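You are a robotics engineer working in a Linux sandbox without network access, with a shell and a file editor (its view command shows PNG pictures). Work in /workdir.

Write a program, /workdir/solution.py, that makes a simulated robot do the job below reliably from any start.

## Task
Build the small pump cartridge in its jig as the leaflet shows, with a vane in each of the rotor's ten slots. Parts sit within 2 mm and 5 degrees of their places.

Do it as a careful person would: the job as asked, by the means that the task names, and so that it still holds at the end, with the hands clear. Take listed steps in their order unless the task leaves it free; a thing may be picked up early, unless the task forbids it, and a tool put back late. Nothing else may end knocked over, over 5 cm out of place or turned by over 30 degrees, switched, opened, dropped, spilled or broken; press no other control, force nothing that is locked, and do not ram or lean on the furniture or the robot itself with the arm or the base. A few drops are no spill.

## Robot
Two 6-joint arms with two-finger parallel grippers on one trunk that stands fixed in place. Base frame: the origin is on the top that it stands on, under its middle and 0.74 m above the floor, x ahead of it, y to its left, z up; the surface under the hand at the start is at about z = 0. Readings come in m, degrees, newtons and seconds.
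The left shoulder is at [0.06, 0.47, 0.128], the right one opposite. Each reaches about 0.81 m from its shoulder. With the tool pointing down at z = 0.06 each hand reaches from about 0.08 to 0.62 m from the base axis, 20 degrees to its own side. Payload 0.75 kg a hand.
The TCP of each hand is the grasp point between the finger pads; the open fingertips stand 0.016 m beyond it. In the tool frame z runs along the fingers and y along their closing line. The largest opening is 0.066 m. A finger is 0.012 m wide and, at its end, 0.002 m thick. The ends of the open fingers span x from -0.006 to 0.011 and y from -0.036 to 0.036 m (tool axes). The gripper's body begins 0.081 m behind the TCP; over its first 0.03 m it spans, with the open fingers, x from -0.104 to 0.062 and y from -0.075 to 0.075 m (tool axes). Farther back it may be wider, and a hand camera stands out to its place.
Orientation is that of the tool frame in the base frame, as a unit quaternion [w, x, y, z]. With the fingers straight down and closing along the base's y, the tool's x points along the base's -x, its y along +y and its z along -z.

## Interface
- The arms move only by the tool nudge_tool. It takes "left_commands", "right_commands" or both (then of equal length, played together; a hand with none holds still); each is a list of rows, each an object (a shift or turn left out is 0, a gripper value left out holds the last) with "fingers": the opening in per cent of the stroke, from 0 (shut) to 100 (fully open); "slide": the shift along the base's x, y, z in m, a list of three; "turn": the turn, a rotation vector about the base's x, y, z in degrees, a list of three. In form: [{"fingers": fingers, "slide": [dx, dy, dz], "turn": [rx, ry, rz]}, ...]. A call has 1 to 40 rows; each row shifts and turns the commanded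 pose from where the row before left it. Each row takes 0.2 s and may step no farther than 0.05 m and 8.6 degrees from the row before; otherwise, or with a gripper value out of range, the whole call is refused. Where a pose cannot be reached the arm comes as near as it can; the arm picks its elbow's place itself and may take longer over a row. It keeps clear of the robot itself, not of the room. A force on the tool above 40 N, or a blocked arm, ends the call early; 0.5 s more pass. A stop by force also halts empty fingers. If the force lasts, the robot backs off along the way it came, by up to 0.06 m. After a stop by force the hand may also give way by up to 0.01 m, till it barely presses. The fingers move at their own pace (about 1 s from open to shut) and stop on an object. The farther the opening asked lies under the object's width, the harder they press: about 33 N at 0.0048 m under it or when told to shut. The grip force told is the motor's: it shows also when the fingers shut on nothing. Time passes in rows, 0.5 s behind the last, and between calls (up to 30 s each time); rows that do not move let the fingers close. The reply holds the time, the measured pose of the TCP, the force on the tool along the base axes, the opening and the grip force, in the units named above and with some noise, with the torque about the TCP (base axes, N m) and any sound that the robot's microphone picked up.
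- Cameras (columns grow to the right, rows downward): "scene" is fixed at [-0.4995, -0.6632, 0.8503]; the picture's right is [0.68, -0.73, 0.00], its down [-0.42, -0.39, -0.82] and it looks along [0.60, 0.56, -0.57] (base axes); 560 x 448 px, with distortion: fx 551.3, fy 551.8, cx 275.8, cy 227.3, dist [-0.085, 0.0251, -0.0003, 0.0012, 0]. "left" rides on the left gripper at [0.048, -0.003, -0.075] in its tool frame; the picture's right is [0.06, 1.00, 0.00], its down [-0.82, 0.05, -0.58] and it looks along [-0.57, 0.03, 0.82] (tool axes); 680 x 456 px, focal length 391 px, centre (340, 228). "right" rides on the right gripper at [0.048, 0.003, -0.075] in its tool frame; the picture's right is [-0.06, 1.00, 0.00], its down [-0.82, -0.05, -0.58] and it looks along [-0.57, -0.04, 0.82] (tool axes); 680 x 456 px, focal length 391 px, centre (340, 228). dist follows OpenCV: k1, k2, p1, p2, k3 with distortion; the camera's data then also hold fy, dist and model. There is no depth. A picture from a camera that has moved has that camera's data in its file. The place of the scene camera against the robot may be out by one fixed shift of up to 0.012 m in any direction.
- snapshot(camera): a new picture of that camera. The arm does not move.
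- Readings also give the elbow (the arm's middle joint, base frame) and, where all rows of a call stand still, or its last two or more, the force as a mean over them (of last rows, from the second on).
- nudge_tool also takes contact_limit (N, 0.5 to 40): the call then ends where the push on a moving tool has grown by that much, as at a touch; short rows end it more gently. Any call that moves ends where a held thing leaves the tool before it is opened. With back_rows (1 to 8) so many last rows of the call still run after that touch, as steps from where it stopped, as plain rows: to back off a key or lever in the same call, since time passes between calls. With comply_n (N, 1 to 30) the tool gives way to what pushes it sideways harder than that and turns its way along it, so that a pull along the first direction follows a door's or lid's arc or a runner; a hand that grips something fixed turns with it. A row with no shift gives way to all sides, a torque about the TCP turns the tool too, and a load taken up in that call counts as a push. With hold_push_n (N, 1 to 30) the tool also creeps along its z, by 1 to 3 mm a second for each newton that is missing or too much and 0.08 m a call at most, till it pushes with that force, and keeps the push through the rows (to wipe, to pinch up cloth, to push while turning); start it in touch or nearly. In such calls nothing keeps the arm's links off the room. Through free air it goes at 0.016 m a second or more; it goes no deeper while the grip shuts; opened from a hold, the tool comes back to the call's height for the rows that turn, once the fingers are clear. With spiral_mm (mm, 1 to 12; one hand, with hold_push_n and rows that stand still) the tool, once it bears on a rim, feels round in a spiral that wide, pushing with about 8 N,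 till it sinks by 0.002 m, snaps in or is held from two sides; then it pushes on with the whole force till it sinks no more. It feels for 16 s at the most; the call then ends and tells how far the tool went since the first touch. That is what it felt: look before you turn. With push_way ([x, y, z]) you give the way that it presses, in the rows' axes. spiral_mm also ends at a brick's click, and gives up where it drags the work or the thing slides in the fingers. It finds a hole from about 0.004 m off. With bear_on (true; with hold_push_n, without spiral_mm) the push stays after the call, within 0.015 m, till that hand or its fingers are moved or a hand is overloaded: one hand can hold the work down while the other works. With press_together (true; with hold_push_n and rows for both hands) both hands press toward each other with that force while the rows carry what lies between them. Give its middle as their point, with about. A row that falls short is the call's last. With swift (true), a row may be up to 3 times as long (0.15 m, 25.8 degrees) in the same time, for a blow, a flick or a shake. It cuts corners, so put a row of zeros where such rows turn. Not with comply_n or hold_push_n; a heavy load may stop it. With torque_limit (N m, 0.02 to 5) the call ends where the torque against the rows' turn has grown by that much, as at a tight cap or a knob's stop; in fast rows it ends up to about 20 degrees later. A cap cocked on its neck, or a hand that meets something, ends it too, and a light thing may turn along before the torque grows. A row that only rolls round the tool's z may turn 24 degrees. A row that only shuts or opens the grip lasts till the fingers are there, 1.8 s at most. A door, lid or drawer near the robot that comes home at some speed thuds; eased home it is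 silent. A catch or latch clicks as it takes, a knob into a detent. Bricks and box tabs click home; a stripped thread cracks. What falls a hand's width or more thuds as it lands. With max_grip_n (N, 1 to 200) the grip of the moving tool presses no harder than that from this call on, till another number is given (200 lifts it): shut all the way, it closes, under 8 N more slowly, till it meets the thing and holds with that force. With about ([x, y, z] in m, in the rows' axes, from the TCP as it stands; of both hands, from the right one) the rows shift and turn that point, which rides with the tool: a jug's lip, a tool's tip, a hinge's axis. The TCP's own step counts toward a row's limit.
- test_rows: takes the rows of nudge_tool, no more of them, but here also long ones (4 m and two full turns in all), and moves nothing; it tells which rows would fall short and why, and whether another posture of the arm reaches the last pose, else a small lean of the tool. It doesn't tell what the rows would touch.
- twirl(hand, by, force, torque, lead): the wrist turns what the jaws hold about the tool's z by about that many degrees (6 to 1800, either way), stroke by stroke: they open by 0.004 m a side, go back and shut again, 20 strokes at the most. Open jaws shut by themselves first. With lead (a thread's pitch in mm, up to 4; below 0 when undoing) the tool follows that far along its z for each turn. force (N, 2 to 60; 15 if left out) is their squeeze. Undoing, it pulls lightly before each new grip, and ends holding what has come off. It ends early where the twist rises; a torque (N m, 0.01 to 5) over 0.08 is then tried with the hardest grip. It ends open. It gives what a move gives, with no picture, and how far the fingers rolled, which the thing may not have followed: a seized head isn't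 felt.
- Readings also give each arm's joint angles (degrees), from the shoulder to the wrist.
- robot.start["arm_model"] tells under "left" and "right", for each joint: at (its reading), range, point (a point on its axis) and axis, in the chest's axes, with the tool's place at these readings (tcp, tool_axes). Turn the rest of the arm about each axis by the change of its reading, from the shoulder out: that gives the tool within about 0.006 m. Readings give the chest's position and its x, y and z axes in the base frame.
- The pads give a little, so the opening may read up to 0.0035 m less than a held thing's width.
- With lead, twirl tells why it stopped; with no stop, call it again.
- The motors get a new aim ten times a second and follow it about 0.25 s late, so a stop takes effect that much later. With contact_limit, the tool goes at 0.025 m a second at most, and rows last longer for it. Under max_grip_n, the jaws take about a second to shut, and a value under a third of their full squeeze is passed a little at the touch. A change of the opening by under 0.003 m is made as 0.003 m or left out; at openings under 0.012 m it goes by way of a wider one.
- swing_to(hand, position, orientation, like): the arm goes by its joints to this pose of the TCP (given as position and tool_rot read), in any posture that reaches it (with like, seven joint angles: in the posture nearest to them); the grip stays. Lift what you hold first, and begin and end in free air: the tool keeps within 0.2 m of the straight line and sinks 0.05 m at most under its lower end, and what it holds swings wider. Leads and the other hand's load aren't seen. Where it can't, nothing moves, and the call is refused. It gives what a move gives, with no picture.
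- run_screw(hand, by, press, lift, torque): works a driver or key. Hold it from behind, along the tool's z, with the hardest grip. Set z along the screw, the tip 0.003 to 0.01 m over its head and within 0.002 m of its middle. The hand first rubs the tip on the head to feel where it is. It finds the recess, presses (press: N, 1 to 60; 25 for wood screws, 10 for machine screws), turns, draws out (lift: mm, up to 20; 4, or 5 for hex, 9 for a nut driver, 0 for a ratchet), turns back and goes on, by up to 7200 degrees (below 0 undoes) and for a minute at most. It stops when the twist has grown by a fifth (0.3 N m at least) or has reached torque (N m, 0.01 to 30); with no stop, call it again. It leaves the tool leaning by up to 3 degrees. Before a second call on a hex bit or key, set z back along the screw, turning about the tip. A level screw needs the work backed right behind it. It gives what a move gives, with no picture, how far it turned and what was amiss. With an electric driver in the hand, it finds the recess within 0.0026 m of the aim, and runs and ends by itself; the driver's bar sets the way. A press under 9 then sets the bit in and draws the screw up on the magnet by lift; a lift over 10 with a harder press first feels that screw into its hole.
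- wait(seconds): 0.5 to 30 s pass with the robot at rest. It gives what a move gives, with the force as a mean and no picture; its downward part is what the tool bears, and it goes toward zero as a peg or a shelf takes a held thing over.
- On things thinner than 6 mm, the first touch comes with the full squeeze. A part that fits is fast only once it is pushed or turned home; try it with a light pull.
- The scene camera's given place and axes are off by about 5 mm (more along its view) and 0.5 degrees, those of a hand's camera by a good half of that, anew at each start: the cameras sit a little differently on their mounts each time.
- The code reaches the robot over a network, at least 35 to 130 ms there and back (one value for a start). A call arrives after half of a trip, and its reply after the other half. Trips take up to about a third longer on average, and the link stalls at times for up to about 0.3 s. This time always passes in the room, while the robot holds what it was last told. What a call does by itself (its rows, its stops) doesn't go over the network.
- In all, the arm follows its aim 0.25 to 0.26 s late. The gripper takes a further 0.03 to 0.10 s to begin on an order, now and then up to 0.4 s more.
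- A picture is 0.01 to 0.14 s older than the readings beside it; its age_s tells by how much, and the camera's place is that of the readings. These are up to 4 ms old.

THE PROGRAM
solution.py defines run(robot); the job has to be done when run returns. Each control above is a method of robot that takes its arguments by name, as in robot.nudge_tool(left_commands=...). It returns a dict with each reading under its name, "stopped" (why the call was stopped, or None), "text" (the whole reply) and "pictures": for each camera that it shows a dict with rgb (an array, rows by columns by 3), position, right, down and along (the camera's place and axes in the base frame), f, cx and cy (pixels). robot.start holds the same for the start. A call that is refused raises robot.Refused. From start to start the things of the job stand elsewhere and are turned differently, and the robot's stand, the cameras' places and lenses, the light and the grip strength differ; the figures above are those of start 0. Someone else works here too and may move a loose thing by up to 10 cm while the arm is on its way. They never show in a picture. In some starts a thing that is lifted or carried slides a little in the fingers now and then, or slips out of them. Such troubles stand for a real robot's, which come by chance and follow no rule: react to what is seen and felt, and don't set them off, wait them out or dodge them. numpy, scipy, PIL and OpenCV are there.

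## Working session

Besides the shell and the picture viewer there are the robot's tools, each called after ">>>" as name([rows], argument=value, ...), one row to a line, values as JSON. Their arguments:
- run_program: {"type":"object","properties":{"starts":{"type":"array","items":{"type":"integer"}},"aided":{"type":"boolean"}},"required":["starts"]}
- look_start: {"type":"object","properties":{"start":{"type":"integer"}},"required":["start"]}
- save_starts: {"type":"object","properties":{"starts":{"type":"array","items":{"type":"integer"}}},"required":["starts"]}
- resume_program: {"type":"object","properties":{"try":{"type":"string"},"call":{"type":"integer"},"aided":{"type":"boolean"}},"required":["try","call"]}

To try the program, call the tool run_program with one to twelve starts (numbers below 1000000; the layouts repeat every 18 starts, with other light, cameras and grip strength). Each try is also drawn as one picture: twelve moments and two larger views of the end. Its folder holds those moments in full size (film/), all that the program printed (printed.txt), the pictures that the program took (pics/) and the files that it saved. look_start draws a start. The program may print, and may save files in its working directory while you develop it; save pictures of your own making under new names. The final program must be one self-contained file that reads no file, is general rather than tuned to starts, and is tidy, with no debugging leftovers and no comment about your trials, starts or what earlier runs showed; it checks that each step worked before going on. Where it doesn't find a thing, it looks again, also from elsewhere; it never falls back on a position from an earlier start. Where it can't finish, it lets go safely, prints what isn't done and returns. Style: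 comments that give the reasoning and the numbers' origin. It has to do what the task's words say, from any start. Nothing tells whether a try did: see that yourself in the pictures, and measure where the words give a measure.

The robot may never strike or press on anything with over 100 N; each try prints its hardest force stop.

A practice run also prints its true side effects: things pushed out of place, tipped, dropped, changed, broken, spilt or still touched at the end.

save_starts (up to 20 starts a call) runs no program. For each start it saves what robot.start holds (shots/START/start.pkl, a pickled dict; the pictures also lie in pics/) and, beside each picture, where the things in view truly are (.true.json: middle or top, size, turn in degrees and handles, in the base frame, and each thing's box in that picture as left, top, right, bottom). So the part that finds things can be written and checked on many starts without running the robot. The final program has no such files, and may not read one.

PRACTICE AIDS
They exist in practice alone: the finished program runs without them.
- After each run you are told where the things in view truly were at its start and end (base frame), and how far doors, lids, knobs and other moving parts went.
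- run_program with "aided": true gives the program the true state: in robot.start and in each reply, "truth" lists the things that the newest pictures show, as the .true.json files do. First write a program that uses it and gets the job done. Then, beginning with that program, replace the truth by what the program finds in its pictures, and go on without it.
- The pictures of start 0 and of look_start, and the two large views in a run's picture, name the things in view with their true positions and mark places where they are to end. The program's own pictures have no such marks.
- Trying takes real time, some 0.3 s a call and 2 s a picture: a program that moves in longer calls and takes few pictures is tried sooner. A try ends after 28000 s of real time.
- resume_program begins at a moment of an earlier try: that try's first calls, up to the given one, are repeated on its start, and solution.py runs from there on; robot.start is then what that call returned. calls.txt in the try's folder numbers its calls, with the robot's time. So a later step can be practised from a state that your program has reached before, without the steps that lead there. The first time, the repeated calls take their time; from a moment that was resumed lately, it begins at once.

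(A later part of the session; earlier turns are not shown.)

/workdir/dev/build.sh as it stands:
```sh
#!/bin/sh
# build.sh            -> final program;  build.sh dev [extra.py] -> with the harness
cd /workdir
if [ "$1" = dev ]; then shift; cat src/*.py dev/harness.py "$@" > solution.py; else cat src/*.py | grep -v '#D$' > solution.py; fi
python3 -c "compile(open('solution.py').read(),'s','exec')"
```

```bash
cd /workdir && cat src/c_vision.py src/e_bench.py
```

```text
# ---------------------------------------------------------------- finding things in a picture

Sighting = namedtuple("Sighting", "pose score seen")   # score: how well the edges agree, 0 to 1
# How many pixels to each side a fit looks for an edge, round by round; WIDE may start 4 mm off.
NARROW, WIDE = (6, 4, 3, 2, 2), (16, 12, 8, 6, 4, 3, 2, 2)


def best_of(shape, sightings):
    """One that is mostly hidden counts for less."""
    return max(sightings, key=lambda s: s.score * min(1.0, s.seen / (0.4 * len(shape.edges))),
               default=Sighting(None, 0.0, 0))


def has_room(shape, T, others):
    """Whether a thing could lie so, rather than in the bench or in other bodies."""
    core = apply(T, shape.edges[:, :3] * [0.97, 0.97, 0.6] + UP * 0.2 * shape.faces[-1])
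    return core[:, 2].min() > -5 and all(other.solid(apply(inv(place), core)).mean() < 0.2 for other, place in others)


class View:
    """A picture from a hand's camera, with the pose of that camera."""

    def __init__(self, picture, tool, mount, opening):
        self.rgb = picture["rgb"].astype(np.float32)
        self.smooth = cv2.GaussianBlur(self.rgb, (0, 0), 0.7)
        self.focal = picture["f"]
        self.middle = np.array([picture["cx"], picture["cy"]]) - 0.5
        self.size = np.array(self.rgb.shape[1::-1])
        self.tool, self.mount = tool, mount
        self.free = np.ones(self.rgb.shape[:2], np.uint8)
        if opening is not None:
            self.mask_fingers(opening)

    @property
    def camera(self):
        return self.tool @ self.mount

    def foreseen(self, tool):
        """The same view from another pose of the tool, to tell what would be seen from there."""
        view = copy.copy(self)
        view.tool = tool
        return view

    def mask_fingers(self, opening):
        """Each finger hides a wedge, and its carriage all that lies beside and below that."""
        for side in (-1, 1):
            corners = finger_corners(opening, side)
            outline = self.project(apply(self.tool, corners))
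            root = outline[-2] + 1.9 * (outline[-1] - outline[-2])
            outward = 900 * unit(self.project(apply(self.tool, corners[-1] + [0, side, 0])) - outline[-1])
            polygon = np.vstack([outline[1] + 3 * (outline[0] - outline[1]), outline[1:-1], root,
                                 root + outward, root + outward + [0, 900]])
            cv2.fillPoly(self.free, [np.round(polygon).astype(np.int32)], 0)
        self.free = cv2.erode(self.free, np.ones((5, 5), np.uint8))

    def project(self, points):
        local = apply(inv(self.camera), points)
        return local[..., :2] / np.maximum(local[..., 2:], 1.0) * self.focal + self.middle

    def shows(self, pixels, border=3):
        inside = ((pixels > border) & (pixels < self.size - 1 - border)).all(-1)
        column, row = np.moveaxis(np.clip(pixels, 0, self.size - 1).astype(int), -1, 0)
        return inside & (self.free[row, column] > 0)

    def colours(self, pixels, picture=None):
        pixels = pixels.astype(np.float32)
        return cv2.remap(self.smooth if picture is None else picture, pixels[..., 0], pixels[..., 1],
                         cv2.INTER_CUBIC, borderMode=cv2.BORDER_REPLICATE)

    def unhidden(self, points, bodies):
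        """Which points have a clear line to the camera past the bodies (shape, pose)."""
        ways = unit(self.camera[:3, 3] - points)
        clear = self.shows(self.project(points))
        for shape, T in bodies:
            first = np.maximum(((apply(T, UP * 20) - points) * ways).sum(1) - 55, 0)
            rays = points[:, None] + (first[:, None] + np.r_[1.2, 2, 3, 4.5, 6:110:2])[..., None] * ways[:, None]
            clear[clear] = ~shape.solid(apply(inv(T), rays[clear])).any(1)
        return clear

    def outline(self, shape, T, others=()):
        """The edge samples that should be seen: their points in the thing's frame, their
        pixels, the direction to their left in the picture and their dark side."""
        edges = [shape.edges]
        eye = apply(inv(T), self.camera[:3, 3])
        for x, y, radius, low, high in shape.posts:
            way = eye[:2] - (x, y)
            spread = np.degrees(np.arccos(min(1.0, radius / norm(way))))
            for angle in bearing(way) + np.array([-spread, spread]):
                foot = polar(radius, angle) + (x, y, 0)
                edges.append(line(foot + UP * low, foot + UP * high, spacing=3))
        edges = np.vstack(edges)
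        edges = edges[self.unhidden(apply(T, edges[:, :3]), [(shape, T), *others])]
        pixels = self.project(apply(T, edges[:, :3]))
        along = unit(self.project(apply(T, edges[:, :3] + 0.1 * edges[:, 3:6])) - pixels)
        return edges[:, :3], pixels, along[:, ::-1] * [1, -1], edges[:, 6]

    def nearest_edges(self, pixels, normals, dark, reach):
        """Offset and contrast of the best edge within reach pixels across each sample."""
        across = np.arange(-reach - 1, reach + 1.01, 0.5)
        spots = pixels[:, None] + across[:, None] * normals[:, None]
        colours = self.colours(spots)
        slope = colours[:, 2:] - colours[:, :-2]
        contrast = np.linalg.norm(slope, axis=2) * (slope.sum(2) * dark[:, None] <= 0)
        before, here, after = contrast[:, :-2], contrast[:, 1:-1], contrast[:, 2:]
        across = across[2:-2]
        peaks = (here >= before) & (here >= after) & self.shows(spots[:, 2:-2], 1)
        merit = np.sqrt(here) * peaks * np.exp(-0.5 * (across / (0.8 * reach)) ** 2)
        best = np.arange(len(pixels)), merit.argmax(1)
        bend = np.minimum(before[best] - 2 * here[best] + after[best], -1e-6)
        offset = across[best[1]] + 0.5 * np.clip(0.5 * (before[best] - after[best]) / bend, -0.5, 0.5)
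        return offset, here[best] * (merit[best] > 0)

    def agreement(self, pixels, normals, dark):
        """The share of samples that lie on an edge of their own direction, less those across one."""
        offset, contrast = self.nearest_edges(pixels, normals, dark, 2.5)
        spots = pixels + offset[:, None] * normals
        along = normals[:, ::-1] * [1, -1]
        sides = self.colours(spots[:, None] + 0.5 * np.stack([along, -along], 1))
        lengthwise = ((sides[:, 0] - sides[:, 1]) ** 2).sum(1)
        straight = (contrast ** 2 - lengthwise) / (contrast ** 2 + lengthwise + 25)
        return float(np.mean(straight * np.exp(-0.5 * offset ** 2)))

    def fit(self, shape, guess, slack, others=(), reaches=NARROW):
        """Pulls a thing's outline onto the picture's edges. slack holds how far the pose may
        lie from the guess: along and about the guess's own x, y and z."""
        T = guess
        stiffness = 1.0 / np.square(slack)
        for reach in reaches:
            points, pixels, normals, dark = self.outline(shape, T, others)
            if len(points) < 12:
                return Sighting(T, 0.0, 0)
            offset, contrast = self.nearest_edges(pixels, normals, dark, reach)
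            found = pixels + offset[:, None] * normals
            trust = np.clip((contrast - 4) / 20, 0, 1)

            def misses(twist):
                return ((self.project(apply(guess @ nudged(np.eye(4), twist), points)) - found) * normals).sum(1)
            twist = twist_to(np.eye(4), inv(guess) @ T)
            miss = misses(twist)
            slopes = np.column_stack([(misses(twist + step) - miss) / 0.01 for step in 0.01 * np.eye(6)])
            change = np.zeros(6)
            for scale in (reach / 2, reach / 4, reach / 5):
                weighted = slopes.T * (trust / (1 + ((miss + slopes @ change) / scale) ** 2))
                change = -np.linalg.solve(weighted @ slopes + np.diag(stiffness), weighted @ miss + stiffness * twist)
            T = guess @ nudged(np.eye(4), twist + change)
        points, pixels, normals, dark = self.outline(shape, T, others)
        if len(points) < 12:
            return Sighting(T, 0.0, 0)
        return Sighting(T, self.agreement(pixels, normals, dark), len(points))

    def edge_directions(self, frame, z, grid):
        """The picture as seen from straight above on one plane, reduced to the direction of
        its edges: a complex number of twice that angle, so that either polarity counts."""
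        x, y = np.meshgrid(grid, grid)
        pixels = self.project(apply(frame, np.dstack([x, y, np.full(x.shape, z)])))
        distance = norm(apply(frame, UP * z) - self.camera[:3, 3])
        blurred = cv2.GaussianBlur(self.rgb, (0, 0), max(0.6, 0.45 * (grid[1] - grid[0]) * self.focal / distance))
        plan = self.colours(pixels, blurred)
        slope = (cv2.Sobel(plan, -1, 1, 0) + 1j * cv2.Sobel(plan, -1, 0, 1)) / 8
        shown = cv2.erode(self.shows(pixels).astype(np.uint8), np.ones((3, 3), np.uint8))
        return (slope ** 2).sum(2) / ((abs(slope) ** 2).sum(2) + 40) * shown

    def search(self, shape, frame, radius, yaws, count=1, cell=1.2):
        """The likeliest poses, each with its merit, of a thing that stands on the frame's plane
        within radius of its origin, by correlating edge directions."""
        half = int((radius + np.hypot(*shape.edges[:, :2].T).max()) / cell) + 2
        size = cv2.getOptimalDFTSize(2 * half)
        grid = (np.arange(size) - half) * cell
        spectra = [np.fft.fft2(self.edge_directions(frame, z, grid)) for z in shape.faces]
        eye, scores = apply(inv(frame), self.camera[:3, 3]), []
        for yaw in yaws:
            total = 0
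            for z, spectrum in zip(shape.faces, spectra):
                edges = moved(shape.edges[abs(shape.edges[:, 2] - z) <= shape.layer], level((0, 0, 0), yaw))
                kernel = np.zeros((size, size), np.complex64)
                column, row = np.round(edges[:, :2].T / cell).astype(int)
                ways = edges[:, 3:5] - edges[:, 5:6] * eye[:2] / (eye[2] - z)   # a rising edge runs away from the eye
                np.add.at(kernel, (row, column), -(unit(ways) @ [1, 1j]) ** 2)
                total = total + spectrum * np.fft.fft2(kernel).conj()
            scores.append(np.fft.ifft2(total).real)
        best, best_yaw = np.max(scores, 0), np.argmax(scores, 0)
        best[np.hypot(*np.meshgrid(grid, grid)) > radius] = 0
        poses = []
        for _ in range(count):
            row, column = np.unravel_index(best.argmax(), best.shape)
            poses.append((best[row, column], frame @ level((grid[column], grid[row], 0), yaws[best_yaw[row, column]])))
            best[np.hypot(*np.meshgrid(grid - grid[column], grid - grid[row])) < 12] = 0
        return poses

    def find(self, shape, frame, radius, slack, yaw_range=180, others=(), count=1, cell=1.2, reaches=NARROW):
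        """Search, then fit; the best sighting."""
        reach = min(yaw_range, shape.period / 2)
        yaws = np.linspace(-reach, reach, 2 * int(reach / 3.5) + 1)
        return best_of(shape, [self.fit(shape, guess, slack, others, reaches)
                               for _, guess in self.search(shape, frame, radius, yaws, count, cell)])

    def find_askew(self, shape, centre, radius, heights, others):
        """Finds a round part that may lie on something or lean on it. Its circles alone
        pick the likely heights and tilts; only for those is its turn searched."""
        circles = shape._replace(edges=repeated([shape.edges], np.arange(12) * shape.period / 12))
        tilts = [polar(tilt, 360 * i / count) for tilt, count in ((0, 1), (9, 6), (18, 10), (28, 14), (40, 16))
                 for i in range(count)]
        guesses = [guess for height in heights for tilt in tilts
                   for guess in self.search(circles, pose((*centre[:2], height), rot(tilt)), radius, [0], 2, 2.0)]
        picked = []
        for _, guess in sorted(guesses, key=lambda pair: -pair[0]):
            # Seen edge-on, the top would pass for any straight line.
            facing = unit(self.camera[:3, 3] - apply(guess, UP * shape.faces[-1])) @ guess[:3, 2]
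            if len(picked) < 20 and facing > 0.35 and has_room(shape, guess, others):
                picked += [guess] * (sum(norm((guess - T)[:3, 3]) < 20 for T in picked) < 5)
        sightings = [self.find(shape, T, 4, [10, 10, 15, 10, 10, 10], others=others) for T in picked]
        return best_of(shape, [s for s in sightings if has_room(shape, s.pose, others)])


# ---------------------------------------------------------------- keeping track of the bench

ROUGH = [20, 20, 10, 4, 4, 10]      # slack of a fit before the arm is calibrated
LEVEL = [20, 20, 5, 0.7, 0.7, 10]   # and after, for a thing that stands on the bench
GOOD = 0.55                         # true fits score 0.5 to 0.9; wrong ones that a wide search turns up, 0.5 at most
FAIR = 0.42                         # where a thing is expected and missing, the fit scores under 0.3
AWKWARD, FAR = 80.0, 300.0          # costs from which on a thing is hard to reach, and out of reach
STEEP, OBLIQUE = (10, -10, -28), (-10, -28)   # the tool's leans for looking, the best first
# Spots to look at, likely ones first; a picture from 330 mm shows about 130 mm round each.
SURVEY = {"left": [(260, 120), (260, 300), (110, 160), (390, 150), (390, 320), (110, 340), (260, 470), (400, 470)],
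          "right": [(240, -100), (380, -50), (130, -150), (140, 0), (260, -250), (390, -250), (110, -320)]}
# What the gripper has to keep clear of: half sizes of a box, the radius of a rim round it, its top.
BULK = {"jig": (0, 0, 46, PIN_TOP), "rotor": (0, 0, 31, BODY), "ring": (0, 0, 46, BODY),
        "cover": (0, 0, 46, BOSS_TOP), "block": (24, 62, 0, 38), "mast": (0, 0, 40, 500),
        "left base": (0, 0, 60, 180), "right base": (0, 0, 60, 180)}
LEAFLET = 370.0                     # it stands somewhere beyond this x, leaning back


class Bench:
    """Knows where things were last seen, and finds them again."""

    def __init__(self, robot):
        self.arms = [Arm(robot, "left"), Arm(robot, "right")]
        self.places = {f"{arm.side} base": at_height(pose(arm.chain.shoulder), 0) for arm in self.arms}
        self.places["mast"] = np.eye(4)
        self.active = None

    def park(self, arm):
        arm.play([])
        arm.travel(pose([250, 390 * arm.sign, 240], pointing_down(0)))

    def use(self, arm):
        """Sends the other arm out of the way."""
        if self.active is not arm:
            self.park(next(other for other in self.arms if other is not arm))
            self.active = arm
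            if arm.jig is not None:
                self.places["jig"] = arm.jig
            arm.play([])

    def gaps(self, points, ignoring):
        """For each thing, how near it is to the nearest of the points."""
        for name, place in self.places.items():
            if name not in ignoring:
                *half, rim, top = BULK[name]
                local = apply(inv(place), points)
                beside = np.linalg.norm(np.maximum(abs(local[:, :2]) - half, 0), axis=1) - rim
                yield np.maximum(beside, local[:, 2] - top).min()

    def crowding(self, goal, opening, ignoring=()):
        """A cost for how near the gripper comes to things: 0 from 15 mm on, 60 at a touch.
        Reaching towards the leaflet costs too."""
        hull = apply(goal, gripper_hull(opening))
        return (sum(4 * max(0, 15 - gap) + 20 * max(0, -gap) for gap in self.gaps(hull, ignoring))
                + 4 * max(0, 15 - apply(goal, GRIPPER_BODY)[:, 2].min())
                + 0.5 * max(0, (hull[:, 0] - 0.5 * hull[:, 2]).max() - LEAFLET))

    def cost(self, arm, goal, opening=STROKE, ignoring=()):
        """How awkward a pose is, for the joints and for want of room."""
        return arm.strain(goal) + self.crowding(goal, opening, ignoring)

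    def look_at(self, arm, point, distance, earlier=(), leans=STEEP):
        """A view of a point from a convenient pose, as unlike the earlier views as may be; or None."""
        options = []
        for lean, yaw in product(leans, range(0, 360, 30)):
            T = arm.aimed_at(point, distance, yaw, lean)
            apart = [norm(twist_to(T, view.tool) * [1, 1, 1, 0.5, 0.5, 0.5]) for view in earlier]
            cost = self.cost(arm, T)
            if cost < 70:
                options.append((cost + 0.2 * abs(lean - leans[0]) - 0.3 * min(apart + [120]), T))
        if not options:
            return None
        self.use(arm)
        try:
            arm.travel(min(options, key=lambda option: option[0])[1], opening=STROKE)
        except Trouble:
            return None
        return arm.look()

    def views_of(self, arm, point, distances, leans=STEEP, earlier=()):
        """Views of a point, one after another as they are asked for, each from elsewhere."""
        views = list(earlier)
        for distance in distances:
            view = self.look_at(arm, point, distance, views, leans)
            if view is not None:
                views.append(view)
                yield view

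    def spot(self, view, shape, near, radius, slack, cell):
        """Notes a thing's place if the view shows most of it, standing within radius of a point.
        Ring, cover and plate share their outline and holes, so it must also fit better than those."""
        sighting = view.find(shape, level((*near[:2], 0), 0), radius, slack, count=4, cell=cell)
        if sighting.score < GOOD or sighting.seen < 0.45 * len(shape.edges):
            return False
        if shape is RING or shape is COVER:
            for twin in (JIG, COVER if shape is RING else RING):
                if view.find(twin, at_height(upright(sighting.pose), 0), 50, slack, cell=cell).score > sighting.score:
                    return False
        self.places[shape.name] = sighting.pose if slack is LEVEL else upright(sighting.pose)
        return True

    def survey(self, shapes):
        """Looks over the bench, spot by spot, until all the shapes are found; then once more, from
        nearer and from other sides."""
        missing, earlier = list(shapes), []
        arms = sorted(self.arms, key=lambda arm: arm is not (self.active or self.arms[0]))
        for distance in (330, 270):
            for arm in arms:
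                for x, y in SURVEY[arm.side]:
                    view = self.look_at(arm, np.array([x, y, 20.0]), distance, earlier if distance < 300 else ())
                    if view is not None:
                        earlier.append(view)
                        missing = [shape for shape in missing if not self.spot(view, shape, (x, y), 220, ROUGH, 2.0)]
                    if not missing:
                        return
        raise Trouble("cannot find the " + ", ".join(shape.name for shape in missing))

    def locate(self, arm, shape, others=()):
        """Looks for a thing round its last place, as it may have been moved, or have fallen onto
        the others; then everywhere."""
        last = self.places[shape.name][:3, 3] * [1, 1, 0]
        for view in self.views_of(arm, last + UP * shape.faces[-1], (220, 300, 260)):
            if self.spot(view, shape, last, 130, LEVEL, 1.5):
                return
            if others:
                sighting = view.find_askew(shape, last, 110, range(0, 85, 14), others)
                print('askew', None if sighting.pose is None else P(sighting.pose), sighting.score, sighting.seen)  #D
                if sighting.score > GOOD:
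                    self.places[shape.name] = sighting.pose
                    return
        self.survey([shape])

    def calibrate(self, arm, shape):
        """Looks at the jig from several sides to find the arm's joint offsets."""
        records = []
        for view in self.views_of(arm, apply(self.places["jig"], UP * shape.faces[-1]), (230, 200, 190, 200, 160)):
            sighting = best_of(shape, [view.find(shape, raised(upright(self.places["jig"]), height), 60, ROUGH, 12,
                                                 count=2, cell=1.5, reaches=reaches)
                                       for height, reaches in ((0, NARROW), (-6, WIDE), (6, WIDE))])
            if sighting.score > FAIR:
                records.append((arm.reading, arm.angles, inv(view.tool) @ sighting.pose))
                self.places["jig"] = arm.calibrate_joints(records)
        if len(records) < 3:
            raise Trouble(f"the {arm.side} camera does not show the jig well")
        arm.jig = self.places["jig"]
```

```bash
cd /workdir && sh dev/build.sh && (python3 -m pyflakes solution.py 2>&1 | head; awk 'length>120{print FILENAME": "FNR": "length}' solution.py); cat src/d_arm.py
```

```text
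python3.13: No module named pyflakes
# ---------------------------------------------------------------- the arms

JOINTS = [0, 1, 3, 4, 5, 6]       # of the seven readings, the third belongs to no joint
STROKE = 66.0
TRAVEL_HEIGHT = 150.0             # of the TCP: whatever hangs from it then clears the pins by 25 mm
# Friction: a moving joint trails its command by this much, and rests while the command is nearer.
PLAY = np.array([0.18, 0.63, 0.45, 0.22, 0.28, 0.32])
BASE_LIMIT = 77.5                 # turned a degree less than this, an arm meets the robot's body
HAND_MIDDLE = -117 * UP           # in the tool frame: where the weight of the wrist, the hand and a part acts
# The gripper's rail, bracket and camera in the tool frame, as the other hand's camera shows them.
GRIPPER_BODY = np.array([[x, y, -81] for x in (-22, 22) for y in range(-75, 76, 25)]
                        + [[x, y, -102] for x in (-104, -75, -45) for y in (-40, 0, 40)]
                        + [[x, y, z] for x, z in ((44, -68), (64, -80)) for y in (-15, 15)])
FINGER = np.array([(-2, 2, 15), (9, 2, 15), (-12, 15, -15), (14, 15, -15), (-20, 35, -45), (22, 35, -45)])


def finger_hull(opening):
    return np.vstack([(FINGER + [0, opening / 2, 0]) * [1, side, 1] for side in (-1, 1)])


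def gripper_hull(opening):
    """Points on the outside of the gripper and its fingers, in the tool frame."""
    return np.vstack([GRIPPER_BODY, finger_hull(opening)])


class Chain:
    """An arm's kinematics."""

    def __init__(self, model, chest):
        self.home = np.array(model["at"])[JOINTS]
        self.limits = np.array(model["range"])[JOINTS]
        self.limits[0, 1] = BASE_LIMIT
        self.limits[2, 0] += 33   # this bend in the elbow keeps 15 mm of reach in hand for the command's lead
        self.points = np.array(model["point"])[JOINTS] * 1000 + chest
        self.axes = unit(np.array(model["axis"])[JOINTS])
        self.tool = pose(np.array(model["tcp"]) * 1000 + chest,
                         Rotation.from_matrix(np.array(model["tool_axes"]).T).as_matrix())
        self.shoulder = self.points[1]

    def forward(self, angles):
        """The tool's pose and its Jacobian."""
        T, points, axes = np.eye(4), [], []
        for point, axis, change in zip(self.points, self.axes, angles - self.home):
            points.append(apply(T, point))
            axes.append(T[:3, :3] @ axis)
            turn = rot(axis * change)
            T = T @ pose(point - turn @ point, turn)
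        T = T @ self.tool
        return T, np.vstack([np.radians(np.cross(axes, T[:3, 3] - np.array(points))).T, np.transpose(axes)])

    def solve(self, goal):
        """Joint angles for a pose in the elbow-up posture, or None if it is out of reach."""
        angles = np.array([bearing(goal[:3, 3] - self.shoulder) * self.axes[0, 2], 0, 80, 0, 100, 0])
        T, jacobian = self.forward(angles)
        angles[5] += wrap(yaw_of(goal @ inv(T))) * np.sign(jacobian[5, 5])
        for _ in range(16):
            T, jacobian = self.forward(angles)
            miss = twist_to(T, goal)
            if norm(miss) < 0.01:
                return np.r_[angles[:5], wrap(angles[5])]
            change = np.linalg.solve(jacobian.T @ jacobian + 1e-3 * np.eye(6), jacobian.T @ miss)
            angles += change * min(1.0, 25 / abs(change).max())
        return None

    def margin(self, angles):
        """Degrees to the nearest joint limit."""
        return min((angles - self.limits[:, 0]).min(), (self.limits[:, 1] - angles).min())


class Arm:
    """One arm with its camera. self.pose is the TCP's reading, corrected by the joint offsets
    found so far. Every move is sent as the difference between a goal and that pose, so sag and
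    friction make the arm stop short rather than overshoot."""

    def __init__(self, robot, side):
        self.robot, self.side = robot, side
        self.sign = 1 if side == "left" else -1
        self.chain = Chain(robot.start["arm_model"][side], np.array(robot.start["chest position"]) * 1000)
        self.offsets, self.mount_known = np.zeros(6), False
        self.jig = None           # where this arm, once calibrated, sees the jig; the two differ by up to 25 mm
        self.holding = 0.0        # the opening, while something is held
        self.lead = np.zeros(6)   # how far each joint's command is ahead of it, apart from the sag
        self.ahead = np.zeros(6)  # the rows sent since it was last zeroed, less the way that the tool went
        self.shunned = []         # poses that it failed to get to
        along = unit(np.array([-0.5738, 0.0345 * self.sign, 0.8183]))
        down = unit(np.cross(along, [0.06 * self.sign, 0.9982, 0]))
        self.mount = pose([47.6, -2.9 * self.sign, -75.7], np.array([np.cross(down, along), down, along]).T)
        self.note(robot.start)
        self.calibrate_mount(robot.start["pictures"][side])

    def note(self, reply):
        w, x, y, z = reply[f"{self.side}_tool_rot"]
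        self.reading = pose(np.array(reply[f"{self.side}_position"]) * 1000,
                            Rotation.from_quat([x, y, z, w]).as_matrix())
        self.angles = np.array(reply[f"{self.side}_joint angles"])[JOINTS]
        self.opening = reply[f"{self.side}_gripper_width"] * 1000
        self.force = np.array(reply[f"{self.side}_force"])
        self.halted = reply["stopped"]
        self.stopped = self.halted or next((reply[key] for key in reply if "out of reach" in key), None)
        self.reply = reply  #D

    def corrected(self, reading, angles, offsets):
        return reading @ inv(self.chain.forward(angles)[0]) @ self.chain.forward(angles + offsets)[0]

    @property
    def pose(self):
        return self.corrected(self.reading, self.angles, self.offsets)

    # ------------------------------------------------------------ moving

    def in_joints(self, twists):
        return np.linalg.solve(self.chain.forward(self.angles)[1], np.transpose(twists)).T

    def play(self, twists, opening=None, rest=1):
        """Sends one row for each twist, then some that stand still while the arm catches up."""
        rows = [{"slide": (twist[:3] / 1000).tolist(), "turn": twist[3:].tolist()} for twist in twists]
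        rows += [{} for _ in range(rest)]
        if opening is not None:
            rows[0]["fingers"] = float(np.clip(100 * opening / STROKE, 0, 100))
            self.holding = 0.0
        before = self.reading
        for first in range(0, len(rows), 40):
            try:
                self.note(self.robot.nudge_tool(**{f"{self.side}_commands": rows[first:first + 40]}))
            except self.robot.Refused as refusal:
                raise Trouble(f"a move was refused: {refusal}") from refusal
            if self.stopped:
                break
        twists, went = np.reshape(twists, (-1, 6)), twist_to(before, self.reading)
        self.track_lead(self.in_joints(twists), self.in_joints(went))
        self.ahead = np.zeros(6) if self.stopped else self.ahead + twists.sum(0) - went
        if self.opening < 0.6 * self.holding:
            self.holding = 0.0
            raise Slip("it slipped out of the fingers")
        if self.halted:
            raise Halt(self.halted)

    def track_lead(self, steps, went):
        """Over a short move the readings tell the lead; over a long one the sag changes too much."""
        if self.stopped:
            self.lead = np.zeros(6)
        elif abs(steps).sum(0).max() < 3:
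            lead = np.clip(self.lead + steps.sum(0) - went, -1.2 * PLAY, 1.2 * PLAY)
            self.lead = np.where(abs(went) > 0.25, (lead + PLAY * np.sign(went)) / 2, lead)
        else:
            for step in steps:
                self.lead = np.clip(self.lead + step, -PLAY, PLAY)

    def slack(self, twist):
        """The row that takes up the play of those joints that the twist is going to move."""
        wanted = self.in_joints(twist)
        way = np.sign(wanted)
        missing = way * np.maximum(PLAY - way * self.lead, 0) * np.minimum(abs(wanted) / 0.12, 1)
        return self.chain.forward(self.angles)[1] @ missing

    def creep(self, twist, step=3.0):
        """A short, straight move, slow enough for the arm not to swing on at its end."""
        count = int(max(norm(twist[:3]) / step, norm(twist[3:]) / 3)) + 1
        self.play([self.slack(twist)] + [twist / count] * count)

    @contextmanager
    def eased_afterwards(self):
        """Takes back the sideways push that some moves build up, so that the hand does not spring aside as it opens."""
        self.ahead = np.zeros(6)
        yield
        self.play([self.ahead * [-1, -1, 0, 0, 0, 0] / 3] * 3)

    def lift(self, height):
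        self.creep(np.r_[UP * max(height, 0), 0, 0, 0], step=6)

    def come_down(self, goal, tolerance, tries=6):
        """Steps down to a pose, correcting sideways on the way. Turning back up would cost the
        shoulder's whole play and shake the rest, so the pose may end a little low."""
        for _ in range(tries):
            miss = twist_to(self.pose, goal)
            if norm(miss[:2]) < tolerance and miss[2] > -1.5 and norm(miss[3:]) < 1:
                break
            miss[2] = min(0.0, miss[2] if miss[2] > -4 else 0.75 * miss[2])
            self.creep(miss)

    def angles_at(self, goal):
        """What the joints read when the tool is truly at a pose."""
        angles = self.chain.solve(goal)
        if angles is None:
            raise Trouble(f"the {self.side} arm cannot reach {np.round(goal[:3, 3])}")
        return angles - self.offsets

    def follow(self, poses):
        """Moves as from the first of the poses through the others. As the wrist rolls, the joints'
        offsets tilt the tool another way, so the rows go from reading to reading."""
        readings = [self.chain.forward(self.angles_at(T))[0] for T in poses]
        twists = list(map(twist_to, readings, readings[1:]))
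        self.play([self.slack(twists[0])] + twists)

    def go(self, *goals, speed=35.0, opening=None):
        """Legs through the goals, eased in and out. A short leg is straight. A long one swings as
        the joints do, which keeps them inside their ranges, but its height changes evenly."""
        path, angles = [self.reading], self.angles
        for end in map(self.angles_at, goals):
            here, there = path[-1], self.chain.forward(end)[0]
            rounding = twist_to(self.chain.forward(angles)[0], here)
            way = twist_to(here, there)
            count = int(1.5 * max(norm(way[:3]) / speed, max(norm(way[3:]), *abs(end - angles)[3:]) / 7)) + 1
            for t in np.arange(1, count + 1) / count:
                t = t * t * (3 - 2 * t)
                T = nudged(self.chain.forward(angles + t * (end - angles))[0], rounding * (1 - t))
                even = slice(0 if norm(way[:2]) < 40 else 2, 3)
                T[even, 3] = here[even, 3] + t * way[even]
                path.append(T)
            angles = end
        twists = []
        for a, b in zip(path, path[1:]):
            twist = twist_to(a, b)
            parts = int(max(norm(twist[:3]) / 49, norm(twist[3:]) / 8.4)) + 1
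            twists += [twist / parts] * parts
        self.play(twists, opening)

    def above(self, T):
        """Where to turn from going up to going across; a little lower if the arm cannot rise that far."""
        for height in (TRAVEL_HEIGHT, TRAVEL_HEIGHT - 20, TRAVEL_HEIGHT - 40):
            if height > T[2, 3] + 12 and self.margin(at_height(T, height)) > min(0, self.margin(T)) - 0.5:
                return at_height(T, height)
        return T

    def travel(self, goal, opening=None):
        """Up, across above everything on the bench, and down to the goal. At the edge of its
        reach the arm may break off a row; it then goes on from there."""
        for _ in range(4 * (self.chain.solve(goal) is not None)):
            here = self.pose
            corners = [corner for T in (here, goal) for corner in [self.above(T)] if corner is not T]
            if norm((goal - here)[:2, 3]) < 25 and norm(rotvec(goal @ inv(here))) < 20:
                corners = []
            try:
                self.go(*corners, goal, opening=opening)
            except Halt:
                self.lift((self.above(self.pose) - self.pose)[2, 3])
                continue
            if not self.stopped or norm((goal - self.pose)[:3, 3]) < 20:
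                return
        self.shunned.append(goal)
        raise Trouble(f"the {self.side} arm does not get there")

    def grip(self, opening):
        """Moves the fingers alone and waits until they stand still."""
        self.play([], opening, rest=2)
        for _ in range(4):
            before = self.opening
            self.play([], rest=1)
            if abs(self.opening - before) < 0.3:
                break

    def take_hold(self, width):
        """Shuts the fingers on something of about that width."""
        self.grip(0.0)
        if abs(self.opening - width) > min(3.0, 0.6 * width):
            raise Trouble(f"the fingers shut to {self.opening:.1f} mm instead of {width:.1f} mm")
        self.holding = self.opening

    def let_go(self, lift):
        """Opens just enough to come free, as other things may stand close by, and draws back.
        A hand that was pressing may jolt as it opens; the stop that follows takes the push away."""
        opening = max(14.0, self.opening + 11)
        try:
            self.grip(opening)
        except Halt:
            self.grip(opening)
        self.lift(lift)

    # ------------------------------------------------------------ choosing poses

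    def margin(self, goal):
        angles = self.chain.solve(goal)
        return -np.inf if angles is None else self.chain.margin(angles - self.offsets)

    def strain(self, goal, reach=np.inf):
        """How awkward a pose is for the joints; infinite if it is out of reach. With the elbow bent
        by under 50 degrees the hand wanders by several mm in small moves, and sooner under a load.
        reach is how far out the middle of the hand may be for the shoulder still to lift that load."""
        angles = self.chain.solve(goal)
        margin = 0 if angles is None else self.chain.margin(angles - self.offsets)
        if margin < 2.5:
            return np.inf
        stretch = max(0, (70 if reach < np.inf else 60) - angles[2])
        overload = max(0, norm((apply(goal, HAND_MIDDLE) - self.chain.shoulder)[:2]) - reach + 25)
        failures = sum(norm(twist_to(T, goal) * [1, 1, 0.3, 1, 1, 1]) < 30 for T in self.shunned)
        return (2 * max(0, 8 - margin) + 0.02 * abs(angles - self.angles).sum() + 0.1 * stretch ** 2
                + 0.05 * overload ** 2 + 80 * failures)

    def aimed_at(self, point, distance, yaw, lean):
        """The tool pose that shows a point in the free part of the picture, above the fingertips."""
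        axes = pointing_down(yaw, lean)
        ray = self.mount[:3, :3] @ unit(np.array([0, -0.2, 1]))
        return pose(point - axes @ (self.mount[:3, 3] + distance * ray), axes)

    # ------------------------------------------------------------ seeing

    def look(self):
        self.play([])   # a picture may be older than the readings, so stand still first
        picture = self.robot.snapshot(camera=self.side)["pictures"][self.side]
        if not self.mount_known and self.opening > STROKE - 1:
            self.calibrate_mount(picture)
        return View(picture, self.pose, self.mount, self.opening)

    def look_from(self, goal, opening):
        """A close view. Coming from farther out, where it sags more, the arm may arrive 30 mm high."""
        self.travel(goal, opening)
        if norm((goal - self.pose)[:3, 3]) > 10:
            self.come_down(goal, 0, tries=1)
        return self.look()

    def calibrate_mount(self, picture):
        """The camera sits some 2 mm differently each time; the open fingers' outline tells how."""
        view = View(picture, np.eye(4), self.mount, None)
        fingers = view.fit(finger_shape(self.opening), np.eye(4), [3, 3, 3, 0.25, 0.25, 0.25],
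                           reaches=(30, 20, 12, 8, 5, 3, 2, 2))
        if fingers.score > 0.8:
            self.mount, self.mount_known = inv(fingers.pose) @ self.mount, True

    def calibrate_joints(self, records):
        """Finds the joint offsets under which all sightings of one thing agree and show it level
        on the bench. A record is a reading, its joint angles and the thing in the tool frame.
        Returns the thing's pose."""
        def misses(x):
            errors = np.array([twist_to(level(x[6:9], x[9]), self.corrected(reading, angles, x[:6]) @ thing)
                               for reading, angles, thing in records])
            # Each term is scaled by its scatter: a sighting's, the offsets' and that of the bench's height.
            return np.r_[np.ravel(errors / [0.4, 0.4, 0.4, 0.3, 0.3, 0.2]), x[:6] / [1, 1, 1, 2, 2, 2], x[8] / 4]
        first = records[0][0] @ records[0][2]
        x = least_squares(misses, np.r_[self.offsets, first[:3, 3], yaw_of(first)], loss="soft_l1").x
        self.offsets = x[:6]
        return level(x[6:9], x[9])
```

```bash
cd /workdir && cat src/g_vanes.py src/i_run.py
```

```text
# ---------------------------------------------------------------- the vanes
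# Every vane goes in at the same side of the ring, where the cam leaves the most room and the
# slot lies in the arm's own plane, so that the shoulder's and elbow's errors run along the slot.
# The vane then serves as a handle to turn the next slot there.

VANE_GRIP = 8.0                    # how far the pads reach down a vane
VANE_OPENING = 16.0
SLOT_HOME = 25.6                   # radius of a vane's middle at the slot's foot
TIP_IN = 2.0                       # a vane comes to stand where its lower end is, so that end leads by this angle
SLOTS = np.arange(10) * SLOT_PITCH
ALL_POCKETS = range(len(POCKETS))
# A vane held by its faces is seen along the pads, so the camera cannot tell whether it has turned between them.
# Where it does not go in, its end is taken to lie off by these amounts in turn; a slot has 4 mm to spare.
GUESSES = (0, 0, -2.5, 2.5, 0, -5.5, 5.5, -2.5, 2.5, -8.5, 8.5)
# Leaning back, the camera sees under the fingers and the arm reaches farther; the best first.
LEANS = (-22, -15, -28, -34, -41, -47, -8, 0)
# way: in which the rotor is turned; costs: of bringing a vane there, for each pocket
Station = namedtuple("Station", "arm bearing way costs")
# number, side: the pocket, and from where it is approached; slot: its bearing on the rotor;
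# facing: the vane's bearing against the slot's; turn: of the rotor afterwards
Move = namedtuple("Move", "cost number side lean slot facing turn")


def vane_grasp(lean):
    return grasp_at(UP * BODY, VANE_GRIP, 0, lean)


def aim_radius(angle):
    """Where a vane's middle goes in at a bearing in the jig: halfway from the slot's foot to the cam's chamfer."""
    return (SLOT_FOOT + cam_radius(angle) + 0.4) / 2


def in_slot(frame, slot, radius, height, facing, tilt=0.0):
    """A vane's pose at a slot's bearing. Facing 180, its x points inward and the camera stays outside."""
    return frame @ level(polar(radius, slot, height), slot) @ pose(axes=rot([0, tilt, 0]) @ rot(UP * facing))


def as_gripped(arm, grasp, seen):
    """A vane's pose in the tool frame. The pads set its plane; only its place and turn in that
    plane are as they were seen."""
    offset = twist_to(np.eye(4), grasp @ inv(arm.pose) @ seen)
    return inv(grasp) @ nudged(np.eye(4), offset * [1, 0, 1, 0, 1, 0])


def swing_of(view, held):
    """How far the lower end of a vane that is held by its edges has swung between the pads. A pocket's
    rim behind it may pass for that end, so small turns are favoured."""
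    def sighted(turn):
        guess = view.tool @ pose(FINGERTIP, rot([0, turn, 0])) @ pose(-FINGERTIP) @ held
        vane = view.fit(EDGEWISE, guess, [0.3, 0.4, 0.3, 0.7, 1, 0.5], reaches=(3, 2, 2))
        return vane.score - 0.015 * abs(turn), (inv(view.tool @ held) @ vane.pose)[0, 3]
    swing = max(map(sighted, range(-20, 9, 2)))[1]
    print('swing', swing)  #D
    if abs(swing) > 5:
        raise Trouble("it has turned between the pads")
    return swing


def feed(arm, shape, held, mouth, see, deepest=BODY, short=2.5):
    """Lowers a held vane into an opening until the fingertips are 5 mm above it; let go, it slides
    the rest. mouth() is the pose in which it meets the opening, and see(view, others) renews that.
    The push is too light to turn it between the pads, so it has gone in if the hand gets down,
    or stays no more than short above. Returns its pose in the tool frame and how deep it is."""
    for guess in GUESSES:
        hover = raised(mouth(), 10) @ inv(held)
        if norm(twist_to(arm.pose, hover)) > 20:
            arm.travel(raised(hover, 12))
        arm.come_down(hover, 2.0, tries=2)
        view = arm.look()
        vane = view.fit(shape, view.tool @ held, [0.03, 0.4, 0.03, 0.7, 0.05, 0.5])
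        print('held', guess, twist_to(np.eye(4), inv(view.tool @ held) @ vane.pose))  #D
        seen = inv(view.tool) @ vane.pose if vane.score > FAIR else held
        # If the opening is not where it was thought to be, it gets another look from right above.
        if see(view, [(shape, view.tool @ seen)]) and norm((mouth() - hover @ held)[:2, 3]) < 6:
            seen = seen @ pose([guess if shape is VANE else guess / 4 + swing_of(view, held), 0, 0])
            goal = mouth() @ inv(seen)
            depth = min(deepest, apply(goal, gripper_hull(0))[:, 2].min() - mouth()[2, 3] - 5)
            touch_down(arm, goal)
            if sink(arm, goal[2, 3] - depth, PUSH, goal[2, 3] - PUSH) < short:
                return seen, depth
        arm.lift(14 + (mouth() - arm.pose @ held)[2, 3])
    raise Trouble("it does not go in")


def slot_is_filled(view, rotor, slot):
    """An empty slot has under 0.7 of the brightness of the rotor's top beside it, a vane's end
    over 1.0. None if the view does not show the slot."""
    inside = apply(rotor, [polar(radius, slot, BODY) for radius in np.arange(25, 29.1, 0.5)])
    beside = apply(rotor, [polar(radius, slot + off, BODY) for radius in (24, 26, 28) for off in (-14, 14)])
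    if not view.unhidden(np.vstack([inside, beside]), [(PLATE, rotor @ pose(-UP * PLATE_TOP))]).all():
        return None
    inside, beside = (np.median(view.colours(view.project(points)[None]).mean(2)) for points in (inside, beside))
    print('   slot', slot, round(inside), round(beside))  #D
    return inside > 0.8 * beside


class VaneFitter(Builder):
    """Also brings the vanes from their block into the rotor's slots."""

    def __init__(self, robot):
        super().__init__(robot)
        self.stock = set(ALL_POCKETS)   # the pockets that hold a vane
        self.empty = list(SLOTS)        # bearings of the empty slots, on the rotor

    @property
    def rotor(self):
        return self.places["jig"] @ self.built["rotor"][1]

    @property
    def turned(self):
        return yaw_of(self.built["rotor"][1])

    @property
    def turn_due(self):
        """The least turn after which the rotor stands as the leaflet draws it: a slot on the cam's long axis."""
        return wrap(90 - self.turned, SLOT_PITCH)

    def in_pocket(self, number, side=0):
        return self.places["block"] @ level(POCKETS[number], side)

    def over_pocket(self, number, side, lean):
        """The tool's pose for the last look at a vane; from a little behind, its faces show."""
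        return raised(backed(self.in_pocket(number, side) @ pose([-10, 0, 0]) @ vane_grasp(lean), HOVER - 15), 15)

    # ------------------------------------------------------------ taking stock

    def see_rotor(self, view, others=()):
        """Renews the jig's place, the rotor's turn on the shaft and its place within its bore's play."""
        if not self.see_jig(view, others):
            return False
        jig = self.places["jig"]
        expected, others = jig @ level(UP * PLATE_TOP, self.turned), [(self.stack(["rotor"]), jig), *others]
        sighting = best_of(ROTOR, [view.fit(ROTOR, expected, [0.5, 0.5, 0.5, 0.4, 0.4, 3], others),
                                   view.find(ROTOR, expected, 2, [0.5, 0.5, 0.5, 0.4, 0.4, 10], others=others)])
        if sighting.score > FAIR:
            self.built["rotor"] = ROTOR, inv(jig) @ sighting.pose
        return sighting.score > FAIR

    def see_block(self, view, others=()):
        """Renews the block's place, if the view shows it about where it was."""
        others = [(VANE, self.in_pocket(number)) for number in self.stock] + list(others)
        sighting = view.find(BLOCK, upright(self.places["block"]), 15, LEVEL, 4, others)
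        if sighting.score < GOOD or sighting.seen < 40:
            return False
        self.places["block"] = sighting.pose
        return True

    def see_vane(self, view, number, side=0):
        """The vane in a pocket. It has play there, and may lean towards either face by 5 degrees."""
        return max((view.fit(VANE, self.in_pocket(number, side) @ pose(axes=rot([lean, 0, 0])),
                             [0.7, 0.7, 0.3, 0.5, 0.5, 2], [(BLOCK, self.places["block"])], (4, 3, 2, 2))
                    for lean in (0, -4, 4)), key=lambda s: s.score)

    def count_slots(self, arm):
        """Looks from above which of the ten slots are empty."""
        self.ready(arm)
        votes = {slot: [] for slot in SLOTS}
        for view in self.views_of(arm, apply(self.places["jig"], UP * STACK_TOP), (150, 160, 170, 180)):
            if self.see_rotor(view):
                for slot in SLOTS:
                    votes[slot] += [vote for vote in [slot_is_filled(view, self.rotor, slot)] if vote is not None]
            if all(abs(2 * sum(vote) - len(vote)) >= 2 for vote in votes.values()):
                break
        if not all(votes.values()):
            raise Trouble("the rotor's slots cannot be made out")
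        self.empty = [slot for slot in SLOTS if np.mean(votes[slot]) <= 0.5]

    def count_pockets(self, arm):
        """Finds the block and looks which pockets hold a vane. From over 20 degrees off the vertical,
        a full pocket scores 0.38 at the least and an empty one at the most; in doubt, the count stays."""
        self.locate(arm, BLOCK)
        unknown = set(ALL_POCKETS)
        for view in self.views_of(arm, apply(self.places["block"], UP * BLOCK_TOP), (200, 220, 200), OBLIQUE):
            if self.see_block(view):
                for number in sorted(unknown):
                    vane = self.see_vane(view, number)
                    oblique = unit((view.camera - vane.pose)[:3, 3])[2] < np.cos(np.radians(20))
                    if oblique and vane.seen >= 60 and not 0.3 < vane.score < FAIR:
                        unknown.remove(number)
                        self.stock = self.stock | {number} if vane.score > 0.3 else self.stock - {number}
            if not unknown:
                break
        print('STOCK', sorted(self.stock), 'unknown', unknown)  #D

    # ------------------------------------------------------------ planning

    def pocket_cost(self, arm, number, lean):
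        """How awkward it is to take a vane, and the side from which it is best done."""
        def cost(side):
            goal = self.in_pocket(number, side) @ vane_grasp(lean)
            return (self.cost(arm, goal, VANE_OPENING, ["block"]) + arm.strain(raised(goal, 50))
                    + self.cost(arm, self.over_pocket(number, side, lean), VANE_OPENING, ["block"]) / 2)
        return min((cost(side), side) for side in (0, 180))

    def slot_cost(self, arm, there, turn, lean, facing=180):
        """How awkward it is to put a vane in at a bearing in the jig, and to turn the rotor with it."""
        jig = self.places["jig"]
        entry = in_slot(jig, there, aim_radius(there), STACK_TOP + 20, facing) @ vane_grasp(lean)
        end = in_slot(jig, there + turn, SLOT_HOME, STACK_TOP - 10, facing, TIP_IN) @ vane_grasp(lean)
        cost = sum(self.cost(arm, T, VANE_OPENING, ["jig"]) for T in (entry, end))
        if cost == np.inf or abs(arm.angles_at(entry) - arm.angles_at(end)).max() > 130:
            return np.inf   # a nearly straight wrist would whirl round in the turn
        askew = wrap(yaw_of(jig) + there - bearing(arm.chain.shoulder - jig[:3, 3]), 180)
        return cost + 0.3 * (abs(askew) + abs(wrap(there - 90, 180)) + abs(lean - LEANS[0])) + 30 * (facing == 0)

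    def choose_station(self):
        """The arm, bearing and way that suit the remaining vanes and the empty slots best.
        Anticlockwise is preferred, as the fitted vanes then stay at their slots' feet."""
        def effort(station):
            return (np.minimum(station.costs[list(self.stock or ALL_POCKETS)], 2 * AWKWARD).mean()
                    + 25 * (station.way < 0) + 0.3 * abs(wrap(empty - station.bearing)).min())
        options, empty = [], np.array(self.empty) + self.turned
        for arm in self.arms:
            pockets = np.array([[self.pocket_cost(arm, number, lean)[0] for lean in LEANS] for number in ALL_POCKETS])
            if pockets.min() > FAR:
                continue
            stations = []
            for side, off, way in product((-90, 90), range(-30, 31, 10), (-1, 1)):
                costs = (pockets + [self.slot_cost(arm, side + off, way * SLOT_PITCH, lean) for lean in LEANS]).min(1)
                stations += [Station(arm, side + off, way, costs)] * bool(costs.min() < FAR)
            if stations:
                station = min(stations, key=effort)
                # The empty slots may lie where this arm can hardly begin.
                first = self.choose_move(station, ALL_POCKETS).cost - station.costs.min()
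                options.append((effort(station) + max(0, first - AWKWARD / 2), station))
        if not options:
            raise Trouble("no arm reaches both the vanes and the jig")
        return min(options, key=lambda option: option[0])[1]

    def choose_move(self, station, numbers):
        """The easiest way of bringing a vane from one of the pockets into an empty slot: best into one at
        the station, and with the turn that brings the next one there or, at last, the rotor to its place."""
        arm, best = station.arm, Move(FAR, *[None] * 6)
        pockets = {lean: min((*self.pocket_cost(arm, number, lean), number) for number in numbers) for lean in LEANS}
        to_station = {slot: wrap(station.bearing - self.turned - slot) for slot in self.empty}
        for slot in sorted(self.empty, key=lambda slot: abs(to_station[slot])):
            turns = [turn for other, turn in to_station.items() if other != slot] or self.turn_due + SLOTS - 180
            wanted = min(turns, key=lambda turn: abs(turn - 0.7 * station.way * SLOT_PITCH))
            wanted = np.clip(wanted, -1.5 * SLOT_PITCH, 1.5 * SLOT_PITCH)
            for lean, facing, turn in product(LEANS, (180, 0), (wanted, 0)):
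                cost, side, number = pockets[lean]
                cost += 0.6 * abs(to_station[slot]) + 2 * abs(wanted - turn)
                if cost < best.cost:
                    cost += self.slot_cost(arm, slot + self.turned, turn, lean, facing)
                if cost < best.cost:
                    best = Move(cost, number, side, lean, slot, facing, turn)
        return best

    # ------------------------------------------------------------ one vane

    def take_vane(self, arm, number, side, lean):
        """Grips the vane in a pocket and returns its pose in the tool frame."""
        grasp = vane_grasp(lean)
        view = arm.look_from(self.over_pocket(number, side, lean), VANE_OPENING)
        if not self.see_block(view):
            raise Trouble("the block is no longer where it was")
        self.stock.remove(number)
        vane, pocket = self.see_vane(view, number, side), self.in_pocket(number, side)
        if vane.score < FAIR:
            raise Trouble("its pocket is empty")
        standing = nudged(pocket, twist_to(pocket, vane.pose) * [1, 1, 1, 0, 0, 1])   # as the pads will set it up
        reach_for(arm, standing @ grasp, UP * (VANE_GRIP + 5), 0.8)
        arm.take_hold(VANE_THICKNESS)
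        return as_gripped(arm, grasp, standing)

    def pocket(self, arm, shape, held, number, side):
        """Stands a held vane in a pocket."""
        feed(arm, shape, held, lambda: raised(self.in_pocket(number, side), POCKET_DEPTH),
             self.see_block, deepest=POCKET_DEPTH, short=5.5)
        arm.let_go(30)
        self.stock.add(number)

    def relay(self, station):
        """Moves vanes into handier pockets, with either arm, where that is easier than bringing
        them straight to the station. Returns whether it moved any."""
        def easiest(arm, number):
            return min((taking + placing + station.costs[pocket], lean, side, pocket, pocket_side)
                       for lean in LEANS for taking, side in [self.pocket_cost(arm, number, lean)]
                       for pocket in set(ALL_POCKETS) - self.stock
                       for placing, pocket_side in [self.pocket_cost(arm, pocket, lean)])
        before = set(self.stock)
        for number in sorted(self.stock, key=lambda number: -station.costs[number])[:len(POCKETS) - len(self.stock)]:
            arm = min(self.arms, key=lambda arm: easiest(arm, number))
            if easiest(arm, number)[0] >= min(FAR, station.costs[number]):
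                continue
            if arm is not self.active:
                self.ready(arm)
                self.locate(arm, BLOCK)
            _, lean, side, pocket, pocket_side = easiest(arm, number)
            print('RELAY', arm.side, number, _, lean, side, pocket, pocket_side)  #D
            held = self.take_vane(arm, number, side, lean)
            arm.lift(45)
            self.pocket(arm, VANE, held, pocket, pocket_side)
        return self.stock != before

    def turn_rotor(self, arm, move, held, depth):
        """Leads the vane round, and inward to its slot's foot so that it stays off the cam."""
        def tool_at(turn, radius, tilt):
            return in_slot(self.rotor, move.slot + turn, radius, BODY - depth, move.facing, tilt) @ inv(held)
        start, end = (0, aim_radius(move.slot + self.turned), 0), (move.turn, SLOT_HOME, TIP_IN)
        poses = list(starmap(tool_at, np.linspace(start, end, 13)))
        arm.follow(poses)
        print('turned', twist_to(np.eye(4), inv(poses[-1] @ held) @ arm.pose @ held), arm.force)  #D
        # Far out, the joints' play may lift the hand on the way; 7 mm in the slot are enough to guide the vane.
        if sink(arm, poses[-1][2, 3] + 3, PUSH) + 3 > depth - 7:
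            arm.shunned.append(poses[-1])
            raise Trouble("it has come out of its slot")
        # Friction keeps the arm about 2 mm short of its command.
        arm.creep(twist_to(arm.pose, tool_at(move.turn, SLOT_HOME - 2, TIP_IN)) * [1, 1, 0, 0, 0, 1], step=1.5)
        print('turned', twist_to(np.eye(4), inv(poses[-1] @ held) @ arm.pose @ held), arm.force)  #D
        self.built["rotor"] = ROTOR, self.built["rotor"][1] @ level((0, 0, 0), move.turn)

    def trim_rotor(self, arm, held):
        """A turn by a vane misses by about 1.5 degrees; the last one is checked while the vane is still held."""
        for _ in range(3):
            view = arm.look()
            if not self.see_rotor(view, [(VANE, view.tool @ held)]) or not 2 < abs(self.turn_due) < 9:
                print('TRIM', round(self.turn_due, 1))  #D
                return
            print('TRIM', round(self.turn_due, 1))  #D
            swivel(arm, self.rotor, self.turn_due)

    def fit_vane(self, arm, move):
        """Brings a vane from its pocket into a slot, turns the rotor on with it, and looks whether it is in."""
        def mouth():
            return in_slot(self.rotor, move.slot, aim_radius(move.slot + self.turned), BODY, move.facing)
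        print('VANE', move, round(move.slot + self.turned))  #D
        held = self.take_vane(arm, move.number, move.side, move.lean)
        try:
            arm.lift(45)
            held, depth = feed(arm, VANE, held, mouth, self.see_rotor)
            with arm.eased_afterwards():
                self.turn_rotor(arm, move, held, depth)
                if len(self.empty) == 1:
                    self.trim_rotor(arm, held)
        except Trouble:
            if arm.holding:
                self.pocket(arm, VANE, held, move.number, move.side)
            raise
        arm.let_go(30)
        self.empty.remove(move.slot)
        left, view = len(self.empty), arm.look()
        # All slots look alike, so only the neighbours tell that the rotor has not turned by one more or less.
        if not (self.see_rotor(view) and all(slot_is_filled(view, self.rotor, slot) == (slot not in self.empty)
                                             for slot in SLOTS if abs(wrap(slot - move.slot)) <= SLOT_PITCH)):
            self.count_slots(arm)
        if len(self.empty) > left:
            raise Trouble("it has not ended up in its slot")


# ---------------------------------------------------------------- the job

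def run(robot):
    """The leaflet's steps in their order; its first, the plate, is in the jig already."""
    cell = Assembler(robot)
    steps = [("finding the parts", lambda: cell.survey([JIG, ROTOR, RING, COVER, BLOCK])),
             ("the rotor", lambda: cell.build_in("rotor")),
             ("the cam ring", lambda: cell.build_in("ring")),
             ("the vanes", cell.fit_vanes),
             ("the cover", lambda: cell.build_in("cover")),
             ("setting the plate square", cell.square_up)]
    try:
        while steps:
            steps[0][1]()
            del steps[0]
        print("The pump cartridge is built.")
    except Trouble as trouble:
        print(f"Not done: {', '.join(name for name, _ in steps)}, as {trouble}.")
    for arm in cell.arms:
        with tolerating(f"Not done: drawing the {arm.side} hand back"):
            cell.park(arm)
```

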